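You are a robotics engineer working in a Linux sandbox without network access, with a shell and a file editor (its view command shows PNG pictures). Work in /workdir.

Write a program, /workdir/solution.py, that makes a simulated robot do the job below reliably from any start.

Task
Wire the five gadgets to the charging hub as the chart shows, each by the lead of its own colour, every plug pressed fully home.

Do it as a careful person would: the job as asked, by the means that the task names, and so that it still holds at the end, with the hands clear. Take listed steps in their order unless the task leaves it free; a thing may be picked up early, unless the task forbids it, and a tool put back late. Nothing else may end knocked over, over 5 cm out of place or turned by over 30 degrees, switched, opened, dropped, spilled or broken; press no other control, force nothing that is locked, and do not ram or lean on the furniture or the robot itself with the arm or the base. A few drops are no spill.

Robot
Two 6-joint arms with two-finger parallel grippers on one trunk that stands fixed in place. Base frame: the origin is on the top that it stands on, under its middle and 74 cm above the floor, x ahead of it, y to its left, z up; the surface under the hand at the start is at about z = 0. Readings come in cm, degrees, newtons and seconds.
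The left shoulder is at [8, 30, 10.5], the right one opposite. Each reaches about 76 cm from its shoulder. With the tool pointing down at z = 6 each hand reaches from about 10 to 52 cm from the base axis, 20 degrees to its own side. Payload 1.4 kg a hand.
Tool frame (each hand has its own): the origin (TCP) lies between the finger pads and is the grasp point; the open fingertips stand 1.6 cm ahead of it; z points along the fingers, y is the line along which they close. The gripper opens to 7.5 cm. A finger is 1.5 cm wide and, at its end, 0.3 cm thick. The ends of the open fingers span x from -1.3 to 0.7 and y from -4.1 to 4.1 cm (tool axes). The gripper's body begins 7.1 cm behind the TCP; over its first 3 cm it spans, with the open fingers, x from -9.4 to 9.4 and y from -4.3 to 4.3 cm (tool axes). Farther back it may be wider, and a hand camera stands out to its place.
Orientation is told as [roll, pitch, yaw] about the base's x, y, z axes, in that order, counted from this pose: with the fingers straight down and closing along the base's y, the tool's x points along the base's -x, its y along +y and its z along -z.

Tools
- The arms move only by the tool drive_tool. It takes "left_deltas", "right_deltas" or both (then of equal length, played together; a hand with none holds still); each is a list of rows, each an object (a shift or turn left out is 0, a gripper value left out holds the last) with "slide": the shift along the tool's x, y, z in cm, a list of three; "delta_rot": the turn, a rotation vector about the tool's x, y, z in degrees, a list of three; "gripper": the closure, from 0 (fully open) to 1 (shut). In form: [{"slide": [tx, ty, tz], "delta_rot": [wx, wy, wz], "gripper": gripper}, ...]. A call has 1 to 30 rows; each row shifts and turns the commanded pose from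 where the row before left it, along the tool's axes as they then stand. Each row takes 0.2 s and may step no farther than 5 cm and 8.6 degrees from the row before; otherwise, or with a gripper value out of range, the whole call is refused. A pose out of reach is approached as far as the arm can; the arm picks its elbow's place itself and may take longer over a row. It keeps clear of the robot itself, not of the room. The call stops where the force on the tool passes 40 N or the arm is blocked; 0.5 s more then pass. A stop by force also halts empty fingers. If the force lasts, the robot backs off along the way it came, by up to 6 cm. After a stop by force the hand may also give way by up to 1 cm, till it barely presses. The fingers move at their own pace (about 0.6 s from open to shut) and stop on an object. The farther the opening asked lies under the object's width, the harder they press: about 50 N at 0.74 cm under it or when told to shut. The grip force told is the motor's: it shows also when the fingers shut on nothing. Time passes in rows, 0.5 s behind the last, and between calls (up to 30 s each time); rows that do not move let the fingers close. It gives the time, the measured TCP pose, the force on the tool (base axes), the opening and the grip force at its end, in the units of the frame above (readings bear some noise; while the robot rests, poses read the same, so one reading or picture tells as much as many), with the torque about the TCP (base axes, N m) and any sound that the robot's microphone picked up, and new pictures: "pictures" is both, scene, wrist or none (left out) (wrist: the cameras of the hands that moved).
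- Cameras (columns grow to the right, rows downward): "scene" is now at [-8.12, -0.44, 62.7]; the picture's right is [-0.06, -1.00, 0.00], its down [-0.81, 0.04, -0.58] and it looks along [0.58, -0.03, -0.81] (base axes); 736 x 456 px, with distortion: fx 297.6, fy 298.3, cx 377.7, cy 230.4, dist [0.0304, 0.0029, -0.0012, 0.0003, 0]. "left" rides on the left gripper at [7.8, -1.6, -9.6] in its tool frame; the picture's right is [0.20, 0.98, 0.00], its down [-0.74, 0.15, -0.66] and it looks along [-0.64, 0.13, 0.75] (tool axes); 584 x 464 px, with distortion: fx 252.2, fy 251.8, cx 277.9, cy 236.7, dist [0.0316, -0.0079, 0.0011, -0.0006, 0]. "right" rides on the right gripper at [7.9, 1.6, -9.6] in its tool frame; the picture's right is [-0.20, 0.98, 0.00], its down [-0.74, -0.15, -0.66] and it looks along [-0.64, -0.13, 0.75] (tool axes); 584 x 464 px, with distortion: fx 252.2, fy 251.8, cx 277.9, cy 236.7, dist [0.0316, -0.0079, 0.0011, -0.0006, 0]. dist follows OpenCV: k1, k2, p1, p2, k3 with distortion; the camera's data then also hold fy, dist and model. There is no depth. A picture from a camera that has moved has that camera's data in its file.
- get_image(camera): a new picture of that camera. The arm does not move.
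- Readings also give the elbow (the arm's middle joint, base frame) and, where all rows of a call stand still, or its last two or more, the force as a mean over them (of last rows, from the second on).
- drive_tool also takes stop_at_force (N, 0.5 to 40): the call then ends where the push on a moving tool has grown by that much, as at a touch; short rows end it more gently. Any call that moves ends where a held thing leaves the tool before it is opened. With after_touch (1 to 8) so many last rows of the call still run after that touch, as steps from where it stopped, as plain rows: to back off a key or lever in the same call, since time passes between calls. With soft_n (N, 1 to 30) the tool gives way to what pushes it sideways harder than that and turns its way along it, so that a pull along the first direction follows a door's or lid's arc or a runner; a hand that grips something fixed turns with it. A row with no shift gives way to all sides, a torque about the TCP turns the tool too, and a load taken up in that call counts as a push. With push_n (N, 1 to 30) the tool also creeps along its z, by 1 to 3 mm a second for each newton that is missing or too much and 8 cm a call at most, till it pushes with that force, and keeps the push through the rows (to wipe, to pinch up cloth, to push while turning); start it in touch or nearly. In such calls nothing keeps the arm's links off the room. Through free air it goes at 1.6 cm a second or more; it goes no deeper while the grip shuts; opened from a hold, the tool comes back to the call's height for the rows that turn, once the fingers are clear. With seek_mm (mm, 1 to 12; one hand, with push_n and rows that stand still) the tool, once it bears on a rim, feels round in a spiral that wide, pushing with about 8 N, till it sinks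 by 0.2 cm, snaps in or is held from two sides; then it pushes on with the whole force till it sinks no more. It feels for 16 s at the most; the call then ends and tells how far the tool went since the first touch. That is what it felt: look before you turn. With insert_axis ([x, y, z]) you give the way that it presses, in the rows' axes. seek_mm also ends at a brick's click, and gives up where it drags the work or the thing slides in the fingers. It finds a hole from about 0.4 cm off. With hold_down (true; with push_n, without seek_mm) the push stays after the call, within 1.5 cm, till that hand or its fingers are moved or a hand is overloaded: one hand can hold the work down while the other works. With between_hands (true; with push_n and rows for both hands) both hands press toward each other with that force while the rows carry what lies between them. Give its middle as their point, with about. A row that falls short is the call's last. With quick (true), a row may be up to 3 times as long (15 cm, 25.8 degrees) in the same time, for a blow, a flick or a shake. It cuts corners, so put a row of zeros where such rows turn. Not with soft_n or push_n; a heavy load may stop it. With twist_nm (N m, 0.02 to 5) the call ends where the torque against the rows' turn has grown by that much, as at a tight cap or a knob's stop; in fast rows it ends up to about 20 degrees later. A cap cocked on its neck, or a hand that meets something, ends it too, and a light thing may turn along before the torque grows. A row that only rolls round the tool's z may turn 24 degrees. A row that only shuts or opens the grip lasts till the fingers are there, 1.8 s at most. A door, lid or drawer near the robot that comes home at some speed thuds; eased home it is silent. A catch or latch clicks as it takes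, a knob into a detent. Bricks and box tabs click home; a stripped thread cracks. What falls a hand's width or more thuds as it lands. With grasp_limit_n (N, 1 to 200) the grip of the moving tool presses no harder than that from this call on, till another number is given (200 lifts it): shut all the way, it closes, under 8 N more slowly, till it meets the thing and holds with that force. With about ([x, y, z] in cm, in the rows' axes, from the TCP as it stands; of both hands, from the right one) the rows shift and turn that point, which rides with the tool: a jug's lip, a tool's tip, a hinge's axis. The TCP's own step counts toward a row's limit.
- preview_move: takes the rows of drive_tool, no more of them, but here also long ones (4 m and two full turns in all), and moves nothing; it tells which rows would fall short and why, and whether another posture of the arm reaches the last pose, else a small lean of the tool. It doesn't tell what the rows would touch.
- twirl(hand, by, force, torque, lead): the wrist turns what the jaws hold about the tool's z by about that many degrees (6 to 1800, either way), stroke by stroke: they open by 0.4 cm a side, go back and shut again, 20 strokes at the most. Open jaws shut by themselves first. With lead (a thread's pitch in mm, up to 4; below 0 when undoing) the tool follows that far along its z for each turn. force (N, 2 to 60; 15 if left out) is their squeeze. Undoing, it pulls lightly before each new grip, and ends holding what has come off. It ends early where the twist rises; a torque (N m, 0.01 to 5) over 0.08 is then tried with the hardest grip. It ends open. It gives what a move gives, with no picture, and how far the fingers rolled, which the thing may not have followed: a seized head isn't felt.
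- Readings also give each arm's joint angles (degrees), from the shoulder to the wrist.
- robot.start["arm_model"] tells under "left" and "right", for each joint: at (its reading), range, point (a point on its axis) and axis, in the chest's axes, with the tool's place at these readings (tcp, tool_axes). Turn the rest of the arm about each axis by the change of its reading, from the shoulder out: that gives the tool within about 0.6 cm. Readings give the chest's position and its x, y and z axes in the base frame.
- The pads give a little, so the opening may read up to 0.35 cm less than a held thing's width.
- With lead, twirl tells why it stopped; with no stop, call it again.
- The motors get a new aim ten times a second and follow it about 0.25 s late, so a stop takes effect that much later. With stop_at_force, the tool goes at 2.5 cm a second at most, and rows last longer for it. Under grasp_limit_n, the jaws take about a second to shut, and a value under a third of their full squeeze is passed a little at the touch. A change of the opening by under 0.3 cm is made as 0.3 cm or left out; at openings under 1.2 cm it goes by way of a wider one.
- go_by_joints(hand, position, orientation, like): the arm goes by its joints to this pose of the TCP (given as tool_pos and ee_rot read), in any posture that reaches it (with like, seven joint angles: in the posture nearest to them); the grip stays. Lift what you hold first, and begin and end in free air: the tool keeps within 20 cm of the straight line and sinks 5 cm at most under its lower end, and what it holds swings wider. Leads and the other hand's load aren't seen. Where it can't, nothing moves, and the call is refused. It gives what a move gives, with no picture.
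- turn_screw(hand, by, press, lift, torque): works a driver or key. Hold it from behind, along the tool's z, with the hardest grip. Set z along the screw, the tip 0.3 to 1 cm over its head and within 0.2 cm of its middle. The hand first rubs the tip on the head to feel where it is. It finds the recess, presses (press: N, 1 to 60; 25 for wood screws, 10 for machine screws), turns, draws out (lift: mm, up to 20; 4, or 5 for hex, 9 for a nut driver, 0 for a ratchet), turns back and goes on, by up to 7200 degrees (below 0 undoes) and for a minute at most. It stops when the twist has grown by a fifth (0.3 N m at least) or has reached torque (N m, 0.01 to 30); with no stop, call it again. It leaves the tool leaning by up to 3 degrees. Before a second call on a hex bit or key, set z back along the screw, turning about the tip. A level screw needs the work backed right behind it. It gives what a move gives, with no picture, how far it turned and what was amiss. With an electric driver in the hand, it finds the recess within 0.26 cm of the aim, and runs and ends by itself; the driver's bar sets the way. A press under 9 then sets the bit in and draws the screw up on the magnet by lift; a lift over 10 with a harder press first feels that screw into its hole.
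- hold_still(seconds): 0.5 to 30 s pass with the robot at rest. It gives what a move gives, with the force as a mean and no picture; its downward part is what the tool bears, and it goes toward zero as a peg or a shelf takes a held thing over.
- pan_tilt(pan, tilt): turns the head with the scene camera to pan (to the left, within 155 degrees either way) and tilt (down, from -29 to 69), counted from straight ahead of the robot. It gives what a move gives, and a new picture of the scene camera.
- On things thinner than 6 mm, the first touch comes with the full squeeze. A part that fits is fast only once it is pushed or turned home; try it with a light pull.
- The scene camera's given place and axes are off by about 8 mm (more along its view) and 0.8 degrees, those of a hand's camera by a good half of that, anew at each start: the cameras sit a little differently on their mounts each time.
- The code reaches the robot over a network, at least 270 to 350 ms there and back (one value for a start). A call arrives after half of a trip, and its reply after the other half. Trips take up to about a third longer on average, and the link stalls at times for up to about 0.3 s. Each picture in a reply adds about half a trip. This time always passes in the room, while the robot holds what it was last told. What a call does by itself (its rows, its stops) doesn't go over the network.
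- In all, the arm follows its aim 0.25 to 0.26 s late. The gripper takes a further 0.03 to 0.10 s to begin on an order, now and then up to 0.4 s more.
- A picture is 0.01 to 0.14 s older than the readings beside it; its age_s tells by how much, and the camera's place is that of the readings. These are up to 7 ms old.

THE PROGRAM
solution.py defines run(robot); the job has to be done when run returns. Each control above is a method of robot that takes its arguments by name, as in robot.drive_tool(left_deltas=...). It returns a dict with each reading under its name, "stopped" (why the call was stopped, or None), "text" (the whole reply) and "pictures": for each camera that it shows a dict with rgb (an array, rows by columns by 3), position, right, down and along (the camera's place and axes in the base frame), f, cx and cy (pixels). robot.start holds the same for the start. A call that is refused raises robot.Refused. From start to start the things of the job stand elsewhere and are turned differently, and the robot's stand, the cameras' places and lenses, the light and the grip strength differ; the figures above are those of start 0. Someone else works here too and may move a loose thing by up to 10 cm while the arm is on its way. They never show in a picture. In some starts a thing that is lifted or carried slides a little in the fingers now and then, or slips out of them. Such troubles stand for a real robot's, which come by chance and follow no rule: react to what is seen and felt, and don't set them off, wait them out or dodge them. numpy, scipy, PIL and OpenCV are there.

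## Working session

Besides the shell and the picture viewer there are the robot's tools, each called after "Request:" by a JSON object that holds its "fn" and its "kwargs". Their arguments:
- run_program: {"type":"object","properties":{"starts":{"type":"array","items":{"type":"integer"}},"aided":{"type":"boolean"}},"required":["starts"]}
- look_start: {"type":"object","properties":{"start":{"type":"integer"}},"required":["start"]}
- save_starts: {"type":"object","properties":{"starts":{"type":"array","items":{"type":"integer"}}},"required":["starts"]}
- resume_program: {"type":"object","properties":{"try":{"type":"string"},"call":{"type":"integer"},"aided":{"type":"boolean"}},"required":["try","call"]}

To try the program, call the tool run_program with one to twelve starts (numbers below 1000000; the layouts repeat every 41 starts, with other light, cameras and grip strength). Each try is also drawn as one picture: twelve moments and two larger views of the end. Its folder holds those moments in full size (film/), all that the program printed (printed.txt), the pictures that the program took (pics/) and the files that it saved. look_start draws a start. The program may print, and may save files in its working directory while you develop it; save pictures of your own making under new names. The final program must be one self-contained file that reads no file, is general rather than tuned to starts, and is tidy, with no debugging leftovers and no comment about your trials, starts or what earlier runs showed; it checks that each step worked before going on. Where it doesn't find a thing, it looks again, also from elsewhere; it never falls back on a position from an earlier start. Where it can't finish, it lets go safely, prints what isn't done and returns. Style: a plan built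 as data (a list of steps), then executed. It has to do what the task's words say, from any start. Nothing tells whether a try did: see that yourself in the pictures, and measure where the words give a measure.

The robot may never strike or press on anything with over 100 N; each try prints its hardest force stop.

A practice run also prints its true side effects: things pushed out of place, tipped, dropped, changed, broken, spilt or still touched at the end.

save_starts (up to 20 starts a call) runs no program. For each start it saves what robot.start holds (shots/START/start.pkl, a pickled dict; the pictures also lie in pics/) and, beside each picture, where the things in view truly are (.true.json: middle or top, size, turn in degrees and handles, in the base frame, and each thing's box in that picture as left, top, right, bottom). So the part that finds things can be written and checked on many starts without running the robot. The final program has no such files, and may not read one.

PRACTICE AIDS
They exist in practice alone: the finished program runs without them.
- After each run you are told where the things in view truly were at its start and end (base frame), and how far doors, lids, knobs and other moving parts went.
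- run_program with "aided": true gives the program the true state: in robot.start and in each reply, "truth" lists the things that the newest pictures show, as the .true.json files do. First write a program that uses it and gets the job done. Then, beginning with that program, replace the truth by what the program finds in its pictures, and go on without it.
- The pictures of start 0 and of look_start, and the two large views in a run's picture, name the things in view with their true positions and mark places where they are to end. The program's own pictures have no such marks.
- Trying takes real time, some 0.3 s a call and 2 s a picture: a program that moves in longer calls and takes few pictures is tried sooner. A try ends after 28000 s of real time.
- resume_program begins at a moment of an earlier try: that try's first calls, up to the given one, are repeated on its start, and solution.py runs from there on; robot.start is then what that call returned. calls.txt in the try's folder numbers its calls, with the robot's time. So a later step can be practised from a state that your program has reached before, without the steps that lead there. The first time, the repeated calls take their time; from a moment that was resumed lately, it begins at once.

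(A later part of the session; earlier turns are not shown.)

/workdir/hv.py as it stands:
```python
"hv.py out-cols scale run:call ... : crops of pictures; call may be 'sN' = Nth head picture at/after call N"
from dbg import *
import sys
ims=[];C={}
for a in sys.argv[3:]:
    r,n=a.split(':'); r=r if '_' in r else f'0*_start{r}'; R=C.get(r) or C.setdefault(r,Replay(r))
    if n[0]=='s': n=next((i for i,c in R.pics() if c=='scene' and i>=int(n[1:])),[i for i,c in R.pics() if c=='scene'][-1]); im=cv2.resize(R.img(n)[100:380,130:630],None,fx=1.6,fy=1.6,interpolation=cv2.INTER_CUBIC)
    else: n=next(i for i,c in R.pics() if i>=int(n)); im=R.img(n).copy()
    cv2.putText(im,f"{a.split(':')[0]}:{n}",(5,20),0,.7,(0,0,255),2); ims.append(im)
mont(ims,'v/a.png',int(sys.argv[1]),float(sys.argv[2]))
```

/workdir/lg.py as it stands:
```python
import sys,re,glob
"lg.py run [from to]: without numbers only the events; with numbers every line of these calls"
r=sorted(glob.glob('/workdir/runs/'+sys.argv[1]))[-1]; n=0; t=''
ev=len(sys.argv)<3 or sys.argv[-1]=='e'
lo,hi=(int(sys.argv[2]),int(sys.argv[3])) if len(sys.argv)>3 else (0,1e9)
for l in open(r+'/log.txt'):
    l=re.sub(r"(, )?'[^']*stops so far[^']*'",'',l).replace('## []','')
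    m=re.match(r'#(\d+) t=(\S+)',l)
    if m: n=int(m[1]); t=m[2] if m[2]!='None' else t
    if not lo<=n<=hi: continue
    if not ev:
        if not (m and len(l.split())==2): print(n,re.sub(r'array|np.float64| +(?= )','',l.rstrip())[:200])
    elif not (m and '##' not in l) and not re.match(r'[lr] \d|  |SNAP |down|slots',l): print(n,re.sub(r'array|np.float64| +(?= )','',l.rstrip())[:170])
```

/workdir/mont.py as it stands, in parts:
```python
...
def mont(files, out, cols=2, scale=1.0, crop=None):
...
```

```bash
cd /workdir && cat parts/p4_faces.py parts/p2_view.py
```

```text
# ---------------------------------------------------------------- measuring finely

CELL = 0.07  # the size of a pixel in the map of a face


def stencil(text):
    if text == "box":
        return np.ones((40, 40), np.float32)
    image = Image.new("L", (1400, 120))
    if text == "dot":
        ImageDraw.Draw(image).ellipse((10, 10, 90, 90), 255)
    else:
        ImageDraw.Draw(image).text((10, 10), text, 255, ImageFont.load_default(80), stroke_width=2)
    return np.asarray(image.crop(image.getbbox()), np.float32) / 255


def face_steps(face, more_across=0.0, more_down=0.0):
    """The y of each column and the height of each row in the map of a face."""
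    top = max(z + height / 2 for _, _, z, _, height, _ in face.marks) + 0.15
    bottom = min(z - height / 2 for _, _, z, _, height, _ in face.marks) - 0.25
    columns, rows = round((face.width / 2 - 0.45) / CELL) + round(more_across / CELL), round(more_down / CELL)
    return -CELL * np.arange(-columns, columns + 1), top - CELL * np.arange(-rows, round((top - bottom) / CELL) + rows)


@functools.cache
def face_ink(face):
    ys, zs = face_steps(face)
    fine = np.zeros((5 * len(zs), 5 * len(ys)), np.float32)
    for text, y, z, width, height, ink in face.marks:
        left, top, columns, rows = np.round(np.array(
            [ys[0] + CELL / 2 - y - width / 2, zs[0] + CELL / 2 - z - height / 2, width, height]) * 5 / CELL).astype(int)
        patch = fine[top:top + rows, left:left + columns]
        patch += (ink - patch) * cv2.resize(stencil(text), (columns, rows), interpolation=cv2.INTER_AREA)
    return cv2.resize(fine, (len(ys), len(zs)), interpolation=cv2.INTER_AREA)


def face_match(view, hidden, face, pose, across, down):
    """How well the face fits the picture for each shift from this pose: rows downward, columns to the right."""
    origin = placed(np.array(face.origin), pose)
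    grid = plane_grid(origin, along(pose[2] + 90), rz(pose[2]) @ face.up, *face_steps(face, across, down))
    grey = view.sample(grid, cv2.cvtColor(view.rgb, cv2.COLOR_RGB2GRAY))
    seen = view.sample(grid, (~hidden).astype(np.float32))
    if seen.max() > 0.5:
        grey[seen < 0.5] = np.median(grey[seen > 0.5])
    ground = cv2.medianBlur(grey, 51 if face is HUB_TOP else 31).astype(np.float32)
    marks = np.clip((grey - ground) / (ground + 40), -0.45, 0.6) * seen
    pixel = np.linalg.norm(origin - view.position) / view.lens[0, 0]
    ink = cv2.GaussianBlur(face_ink(face), (0, 0), 0.8 * pixel / CELL)
    ink -= ink.mean()
    energy = cv2.matchTemplate(marks * marks, np.ones_like(ink), cv2.TM_CCORR) + 1e-3 * ink.size
    ink_seen = 0.85 * np.maximum(cv2.matchTemplate(seen, ink * ink, cv2.TM_CCORR), 0) + 0.15 * (ink * ink).sum()
    return cv2.matchTemplate(marks, ink, cv2.TM_CCORR) / np.sqrt(energy * ink_seen)


def peak(values):
    """How far from the middle of a row of cells it peaks."""
    k = np.clip(values.argmax(), 1, len(values) - 2)
    a, b, c = values[k - 1:k + 2]
    return CELL * (k + np.clip(0.5 * (a - c) / min(a - 2 * b + c, -1e-9), -1, 1) - (len(values) - 1) / 2)


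def face_shift(looks, face, pose, across, down):
    """How far within its plane a face lies from its supposed place in some (view, hidden) looks, and how well it fits."""
    matches = np.array([face_match(*look, face, pose, across, down) for look in looks])
    total = (np.maximum(matches, 0) ** 2).sum(0)
    row, column = np.unravel_index(total.argmax(), total.shape)
    shift = -peak(total[row]) * along(90) - peak(total[:, column]) * np.array(face.up)
    return rz(pose[2]) @ shift, matches[:, row, column].max()


def locate(view, hidden, body, pose):
    """The pose near this one at which a gadget's face best fits a picture from above, and how well it fits."""
    def fits(values):
        trial = np.array([*(pose + values[0] * along(pose[2]))[:2], pose[2] + values[1]])
        trial[:2] += body.depth / 2 * (along(trial[2]) - along(pose[2]))[:2]
        return trial, face_match(view, hidden, body.face, trial, 2.0, 0)[0]

    def score(values):
        return fits(values)[1].max()

    start = max(itertools.product(np.arange(-1.75, 1.8, 0.35), (0, -7, 7, -14, 14)), key=score)
    found, match = fits(best_fit(score, start, (0.2, 3), 40)[0])
    found[:2] -= peak(match) * along(found[2] + 90)[:2]
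    return found, match.max()


def find_face(view, hidden, body, pose):
    """How far the face of the hub or a gadget lies from its supposed place in a picture from close by, and the fit."""
    def at_depth(depth):
        back = depth * along(pose[2])
        shift, fit = face_shift([(view, hidden)], body.face, pose + back, 1.4, 0.9)
        return back + shift, fit

    depths = np.arange(-1.2, 1.3, 0.3)
    fits = np.array([at_depth(depth)[1] for depth in depths])
    return at_depth(peak(fits - 0.02 * depths ** 2) * 0.3 / CELL)


def find_held(view, shares, colour, shape, pose):
    """Corrects the place of a plug in the hand by the lower half of its handle's rear; also gives the fit.

    The top is no guide: seen at so flat an angle it mirrors the room.
    """
    place, axes = pose

    def solid(shift, margin=0.0):
        half, bottom = shape.width / 2 - 0.03 + margin, 0.03 - shape.height / 2 - margin
        return place + (np.r_[0, shift] + block(-shape.length, 0.7 - shape.length, 2 * half, bottom, 0.1)) @ axes.T

    own = shares[colour]
    level = max(np.percentile(own[covered(view, [solid(np.zeros(2), 0.2)])], 80), 0.25)
    outline = Outline(view, 2 * ramp(own, 0.25 * level, 0.75 * level).astype(np.float32) - 1)

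    def score(shift):
        inner, outer = solid(shift), solid(shift, 0.25)
        return (2 * outline.total(inner) - outline.total(outer)) / area(view, outer) - 0.02 * ((shift / [0.3, 0.5]) ** 2).sum()

    shift, fit = max((best_fit(score, (0, z), (0.1, 0.1), 60) for z in (0, -0.4, 0.4)), key=lambda fit: fit[1])
    note("held", shift, round(fit, 2), round(level, 2))  #DEV
    return place + axes[:, 1:] @ shift, fit

# ---------------------------------------------------------------- cameras and calibration

class View:
    """A picture with the place it was taken from."""

    def __init__(self, picture, pose=None):
        self.picture = picture
        self.rgb = np.ascontiguousarray(picture["rgb"])
        self.lens = np.array([[picture["f"], 0, picture["cx"]],
                              [0, picture.get("fy", picture["f"]), picture["cy"]], [0, 0, 1.0]])
        self.dist = np.array(picture.get("dist", [0] * 5), float)
        if pose is None:
            u, _, v = np.linalg.svd(np.array([picture["right"], picture["down"], picture["along"]], float).T)
            pose = np.array(picture["position"], float), u @ v
        self.position, self.axes = pose

    def project(self, points):
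        local = (points - self.position) @ self.axes
        depth = np.maximum(local[..., 2], 1e-3)
        x, y = np.clip(local[..., 0] / depth, -3, 3), np.clip(local[..., 1] / depth, -3, 3)
        k1, k2, p1, p2, k3 = self.dist
        r = np.minimum(x * x + y * y, 3.0)
        gain = 1 + r * (k1 + r * (k2 + r * k3))
        u = x * gain + 2 * p1 * x * y + p2 * (r + 2 * x * x)
        v = y * gain + 2 * p2 * x * y + p1 * (r + 2 * y * y)
        pixels = np.stack([self.lens[0, 0] * u + self.lens[0, 2], self.lens[1, 1] * v + self.lens[1, 2]], -1)
        return np.where(local[..., 2:] > 1.0, pixels, -1000.0)

    def local_rays(self, pixels):
        flat = cv2.undistortPoints(np.array(pixels, float).reshape(-1, 1, 2), self.lens, self.dist)[:, 0]
        rays = np.c_[flat, np.ones(len(flat))]
        return rays / np.linalg.norm(rays, axis=1, keepdims=True)

    def on_level(self, pixels, height):
        """Where the rays through these pixels cross a level plane."""
        rays = self.local_rays(pixels) @ self.axes.T
        return self.position + rays * ((height - self.position[2]) / np.minimum(rays[:, 2:], -1e-3))

    def sample(self, points, image=None, outside=0):
        """The picture (or a map laid over it) at a grid of points."""
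        pixels = self.project(points).astype(np.float32)
        return cv2.remap(self.rgb if image is None else image, pixels, None, cv2.INTER_LINEAR,
                         borderMode=cv2.BORDER_CONSTANT, borderValue=(outside,) * 4)

    def shows(self, points, border=0):
        pixels = self.project(points)
        return ((pixels >= border) & (pixels < np.array(self.rgb.shape[1::-1]) - border)).all(-1)


def plane_grid(origin, across, down, across_steps, down_steps):
    return origin + across_steps[None, :, None] * across + down_steps[:, None, None] * down


def matched_rays(views):
    """Features seen in two views: the two view numbers and the two rays in camera axes."""
    sift = cv2.SIFT_create(nfeatures=1500, contrastThreshold=0.012, enable_precise_upscale=True)
    features = []
    for view in views:
        grey = cv2.normalize(cv2.cvtColor(view.rgb, cv2.COLOR_RGB2GRAY), None, 0, 255, cv2.NORM_MINMAX)
        points, marks = sift.detectAndCompute(grey, None)
        marks = np.sqrt(marks / marks.sum(1, keepdims=True))
        features.append((view.local_rays([p.pt for p in points]), marks))
    found = []
    for a, b in itertools.combinations(range(len(views)), 2):
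        likeness = features[a][1] @ features[b][1].T
        rows = np.arange(len(likeness))
        best = likeness.argmax(1)
        first = likeness[rows, best]
        mutual = likeness.argmax(0)[best] == rows
        likeness[rows, best] = 0
        keep = mutual & (1 - first < 0.6 * (1 - likeness.max(1)))
        ray_a, ray_b = features[a][0][keep], features[b][0][best[keep]]
        miss = epipolar_miss(ray_a @ views[a].axes.T, ray_b @ views[b].axes.T, views[b].position - views[a].position)
        keep = (abs(miss) < 9) & (np.linalg.norm(ray_a - ray_b, axis=1) > 0.02)  # the hand's own fingers stand still
        if keep.sum() < 12:
            continue
        ray_a, ray_b = ray_a[keep], ray_b[keep]
        _, agree = cv2.findEssentialMat(ray_a[:, :2] / ray_a[:, 2:], ray_b[:, :2] / ray_b[:, 2:], np.eye(3),
                                        cv2.RANSAC, 0.99, 0.005)
        if agree is not None and agree.sum() >= 10:
            keep = agree[:, 0] > 0
            found.append(np.c_[np.full((keep.sum(), 2), (a, b)), ray_a[keep], ray_b[keep]])
    if not found:
        raise Trouble("the cameras have nothing in common to calibrate by")
    found = np.vstack(found)
    return found[:, 0].astype(int), found[:, 1].astype(int), found[:, 2:5], found[:, 5:]


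def epipolar_miss(ray_a, ray_b, baseline):
    """The angle by which two rays miss each other."""
    baseline = baseline / np.maximum(np.linalg.norm(baseline, axis=-1, keepdims=True), 1e-6)
    normal_a, normal_b = np.cross(baseline, ray_a), np.cross(baseline, ray_b)
    return np.degrees((normal_a * ray_b).sum(1) / np.sqrt((normal_a ** 2 + normal_b ** 2).sum(1) + 1e-6))


def crossing_points(place_a, ray_a, place_b, ray_b):
    cosine = (ray_a * ray_b).sum(1)
    baseline = place_b - place_a
    reach = ((baseline * ray_a).sum(1) - cosine * (baseline * ray_b).sum(1)) / (1 - cosine ** 2 + 1e-9)
    return place_a + ray_a * reach[:, None]


def find_table(points):
    """Picks out the points of the lowest widely filled plane near z = 0."""
    near = (abs(points[:, 2]) < 2.4) & (points[:, 0] > 5) & (points[:, 0] < 70)
    _, patch, crowd = np.unique(np.round(points[near, :2] / 2), axis=0, return_inverse=True, return_counts=True)
    best, best_score = near, -np.inf
    for slope in itertools.product(np.arange(-0.04, 0.041, 0.005), repeat=2):
        height = points[near, 2] - points[near, :2] @ slope
        counts, edges = np.histogram(height, np.arange(-8, 8, 0.1), weights=crowd[patch.ravel()] ** -0.5)
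        score = np.convolve(counts, [1, 2, 3, 3, 2, 1, 0, -1, -2, -2, -2], "full")[2:2 + len(counts)]
        if score.max() > best_score:
            best_score = score.max()
            best = near & (abs(points[:, 2] - points[:, :2] @ slope - edges[score.argmax()]) < 0.5)
    return best


def calibrate(shots):
    """Fits the errors of the models so that all pictures agree and the table lies at z = 0.

    Each shot is (model, what the model needs to place the camera, picture).
    """
    models = list(dict.fromkeys(model for model, _, _ in shots))
    starts = np.cumsum([0] + [len(model.SPREAD) for model in models])
    play = [[0.02] * 6 if isinstance(model, HeadModel) else [0.2] * 3 + [0.07] * 3 for model, _, _ in shots]
    spread = np.concatenate([model.SPREAD for model in models] + play)
    a, b, local_a, local_b = matched_rays([View(picture, model.camera(at)) for model, at, picture in shots])

    def model_poses(values):
        for model, start in zip(models, starts):
            model.errors = values[start:start + len(model.SPREAD)].copy()
        poses = [model.camera(at) for model, at, _ in shots]
        return np.array([pose[0] for pose in poses]), np.array([pose[1] for pose in poses])

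    def pose_slopes(values):
        places, axes = model_poses(values)
        slopes = np.c_[np.zeros((6 * len(shots), starts[-1])), np.eye(6 * len(shots))]
        for k in range(starts[-1]):
            new_places, new_axes = model_poses(values + 1e-3 * np.eye(len(values))[k])
            slopes[:, k] = np.c_[turn_vector(new_axes @ axes.transpose(0, 2, 1)), new_places - places].ravel() / 1e-3
        return slopes

    def sight_lines(values):
        places, axes = model_poses(values)
        loose = values[starts[-1]:].reshape(-1, 6)
        places, axes = places + loose[:, 3:], Rotation.from_rotvec(loose[:, :3], degrees=True).as_matrix() @ axes
        return [places[a], np.einsum("nij,nj->ni", axes[a], local_a), places[b], np.einsum("nij,nj->ni", axes[b], local_b)]

    def misses(lines):
        return np.stack([epipolar_miss(lines[1], lines[3], lines[2] - lines[0]), crossing_points(*lines)[:, 2]])

    values = np.zeros(len(spread))
    on_table = np.zeros(len(a), bool)
    columns = np.c_[6 * a[:, None] + np.arange(6), 6 * b[:, None] + np.arange(6)]
    for step, width in enumerate([3, 2, 1, 0.6, 0.3, 0.2, 0.15, 0.15, 0.15, 0.12, 0.12, 0.12, 0.12]):
        lines = sight_lines(values)
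        miss = misses(lines)
        points = crossing_points(*lines)
        blur = np.radians(0.12) * np.linalg.norm(points - lines[0], axis=1) / np.linalg.norm(
            np.cross(lines[1], lines[3]), axis=1) + 0.05
        if step == 7:
            sharp = (abs(miss[0]) < 0.3) & (blur < 0.4)
            on_table[sharp] = find_table(points[sharp])
        slopes = []
        for end, k in itertools.product((0, 2), range(6)):
            moved = list(lines)
            if k < 3:
                moved[end + 1] = lines[end + 1] @ turn(1e-3 * np.eye(3)[k]).T
            else:
                moved[end] = lines[end] + 1e-3 * np.eye(3)[k - 3]
            slopes.append((misses(moved) - miss) / 1e-3)
        slopes = np.stack(slopes, -1)
        weight = np.stack([0.3 / (width ** 2 + miss[0] ** 2),
                           0.3 * on_table / (blur ** 2 + (miss[1] ** 2 if step > 7 else 0))])
        normal, pull = np.zeros((6 * len(shots),) * 2), np.zeros(6 * len(shots))
        np.add.at(normal, (columns[:, :, None], columns[:, None, :]), np.einsum("kn,kni,knj->nij", weight, slopes, slopes))
        np.add.at(pull, columns, np.einsum("kn,kni->ni", weight * miss, slopes))
        chain = pose_slopes(values)
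        values = values - np.linalg.solve(chain.T @ normal @ chain + np.diag(spread ** -2.0),
                                          chain.T @ pull + values / spread ** 2)
    good = abs(misses(sight_lines(values))[0]) < 0.25
    calibrate.debug = values[starts[-1]:].reshape(-1, 6), np.bincount(np.r_[a[good], b[good]], minlength=len(shots)), points, on_table, good  #DEV
    return np.bincount(np.r_[a[good], b[good]], minlength=len(shots))
```

```bash
cd /workdir && python3 hv.py 3 0.8 025_start146:s40 025_start146:s56 025_start146:s72 025_start146:s395 025_start146:s456 025_start146:s482 025_start146:485 025_start146:s498 025_start146:s612; python3 lg.py 025_start146 483 500 | grep -E "plugs green|close|width|down"; python3 lg.py 025_start146 510 640 | grep -E "plugs green|close"
```

```text
483  plugs green [([39.1, -18.5, -27.3], 0.39, 1.05), ([40.1, 0.7, 2.9], 0.18, 0.55)]
485 close look [ 39.07 -18.46 -27.35] [([0.21, -0.22, -4.36], 0.26, 0.95)]
489 down [-0.15 -0.12 -0.13] [-2.9 -1.3 4.2]
490 width 0.81 1.4
499  plugs green [([33.9, -38.2, -105.0], 0.05, 1.06), ([39.9, 0.6, 3.6], 0.03, 0.47), ([37.2, 0.2, 13.3], 0.03, 0.48)]
512  plugs green [([30.5, -35.9, -87.8], 0.18, 1.1), ([39.9, 0.6, 5.1], 0.12, 0.51)]
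526  plugs green [([40.0, 0.6, 3.2], 0.15, 0.54), ([25.9, -33.6, -87.5], 0.03, 0.97)]
539  plugs green [([29.6, -28.0, -86.8], 0.22, 1.03), ([40.0, 0.7, 1.6], 0.1, 0.52)]
552  plugs green [([27.6, -23.0, -53.4], 0.3, 1.09), ([40.0, 0.6, 1.2], 0.12, 0.49)]
569  plugs green [([24.0, -18.5, -51.7], 0.3, 1.04), ([40.0, 0.6, -0.6], 0.19, 0.53)]
583  plugs green [([40.0, 0.9, -1.8], 0.29, 0.6), ([27.5, -4.4, -54.6], 0.18, 1.07)]
597  plugs green [([28.3, 3.3, -43.5], 0.49, 1.4), ([39.9, 1.0, -2.4], 0.18, 0.56)]
599 close look [ 28.33 3.31 -43.5 ] [([0.42, -0.74, 1.35], 0.24, 1.0)]
612  plugs green [([34.8, -15.9, -23.7], 0.44, 1.07), ([39.9, 0.8, -1.0], 0.24, 0.58)]
614 close look [ 34.75 -15.9 -23.67] [([0.31, -0.17, -4.08], 0.21, 0.93)]
627  plugs green [([36.0, -42.4, -79.0], 0.05, 1.14)]
```

View /workdir/v/a.png

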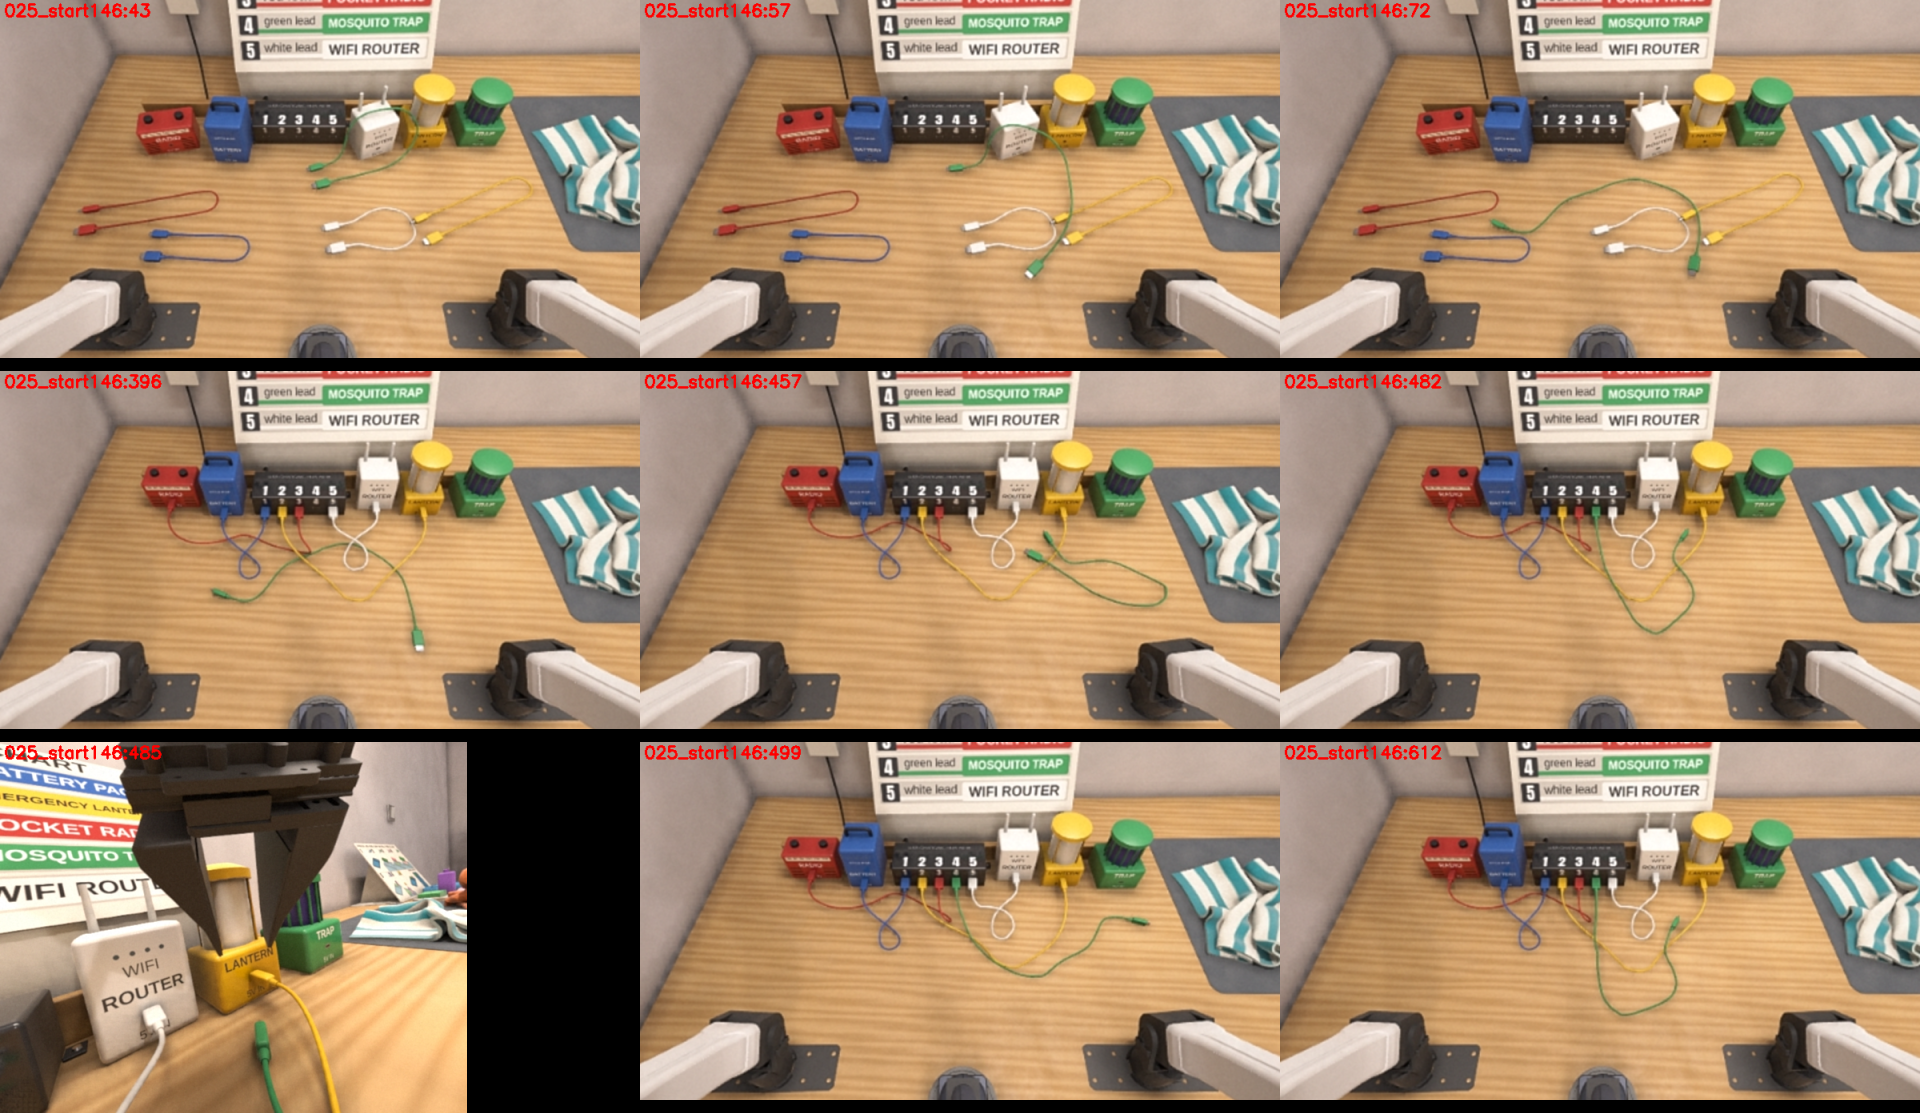

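```bash
cd /workdir && ls shots | tr '\n' ' '; cat > t_dr.py <<'EOF'
import cv2,glob,numpy as np,json
from dbg import mont
ims=[]
for s in (4,23,32):
    for f in sorted(glob.glob(f'shots/{s}/pics/*.png')):
        im=cv2.imread(f)
        if 'scene' in f: im=cv2.resize(im[60:330,200:600],None,fx=2,fy=2,interpolation=cv2.INTER_CUBIC); cv2.putText(im,str(s),(5,20),0,.7,(0,0,255),2); ims.append(im)
        elif 'right' in f: ims.append(im)
mont(ims,'v/a.png',2,1)
EOF
python3 t_dr.py; grep -n "def mont" -A12 dbg.py
```

```text
0 1 10 11 12 13 14 15 16 17 18 19 2 20 21 22 23 24 25 26 27 28 3 30 31 32 33 34 35 36 37 38 39 4 40 5 6 7 70 8 9 
```

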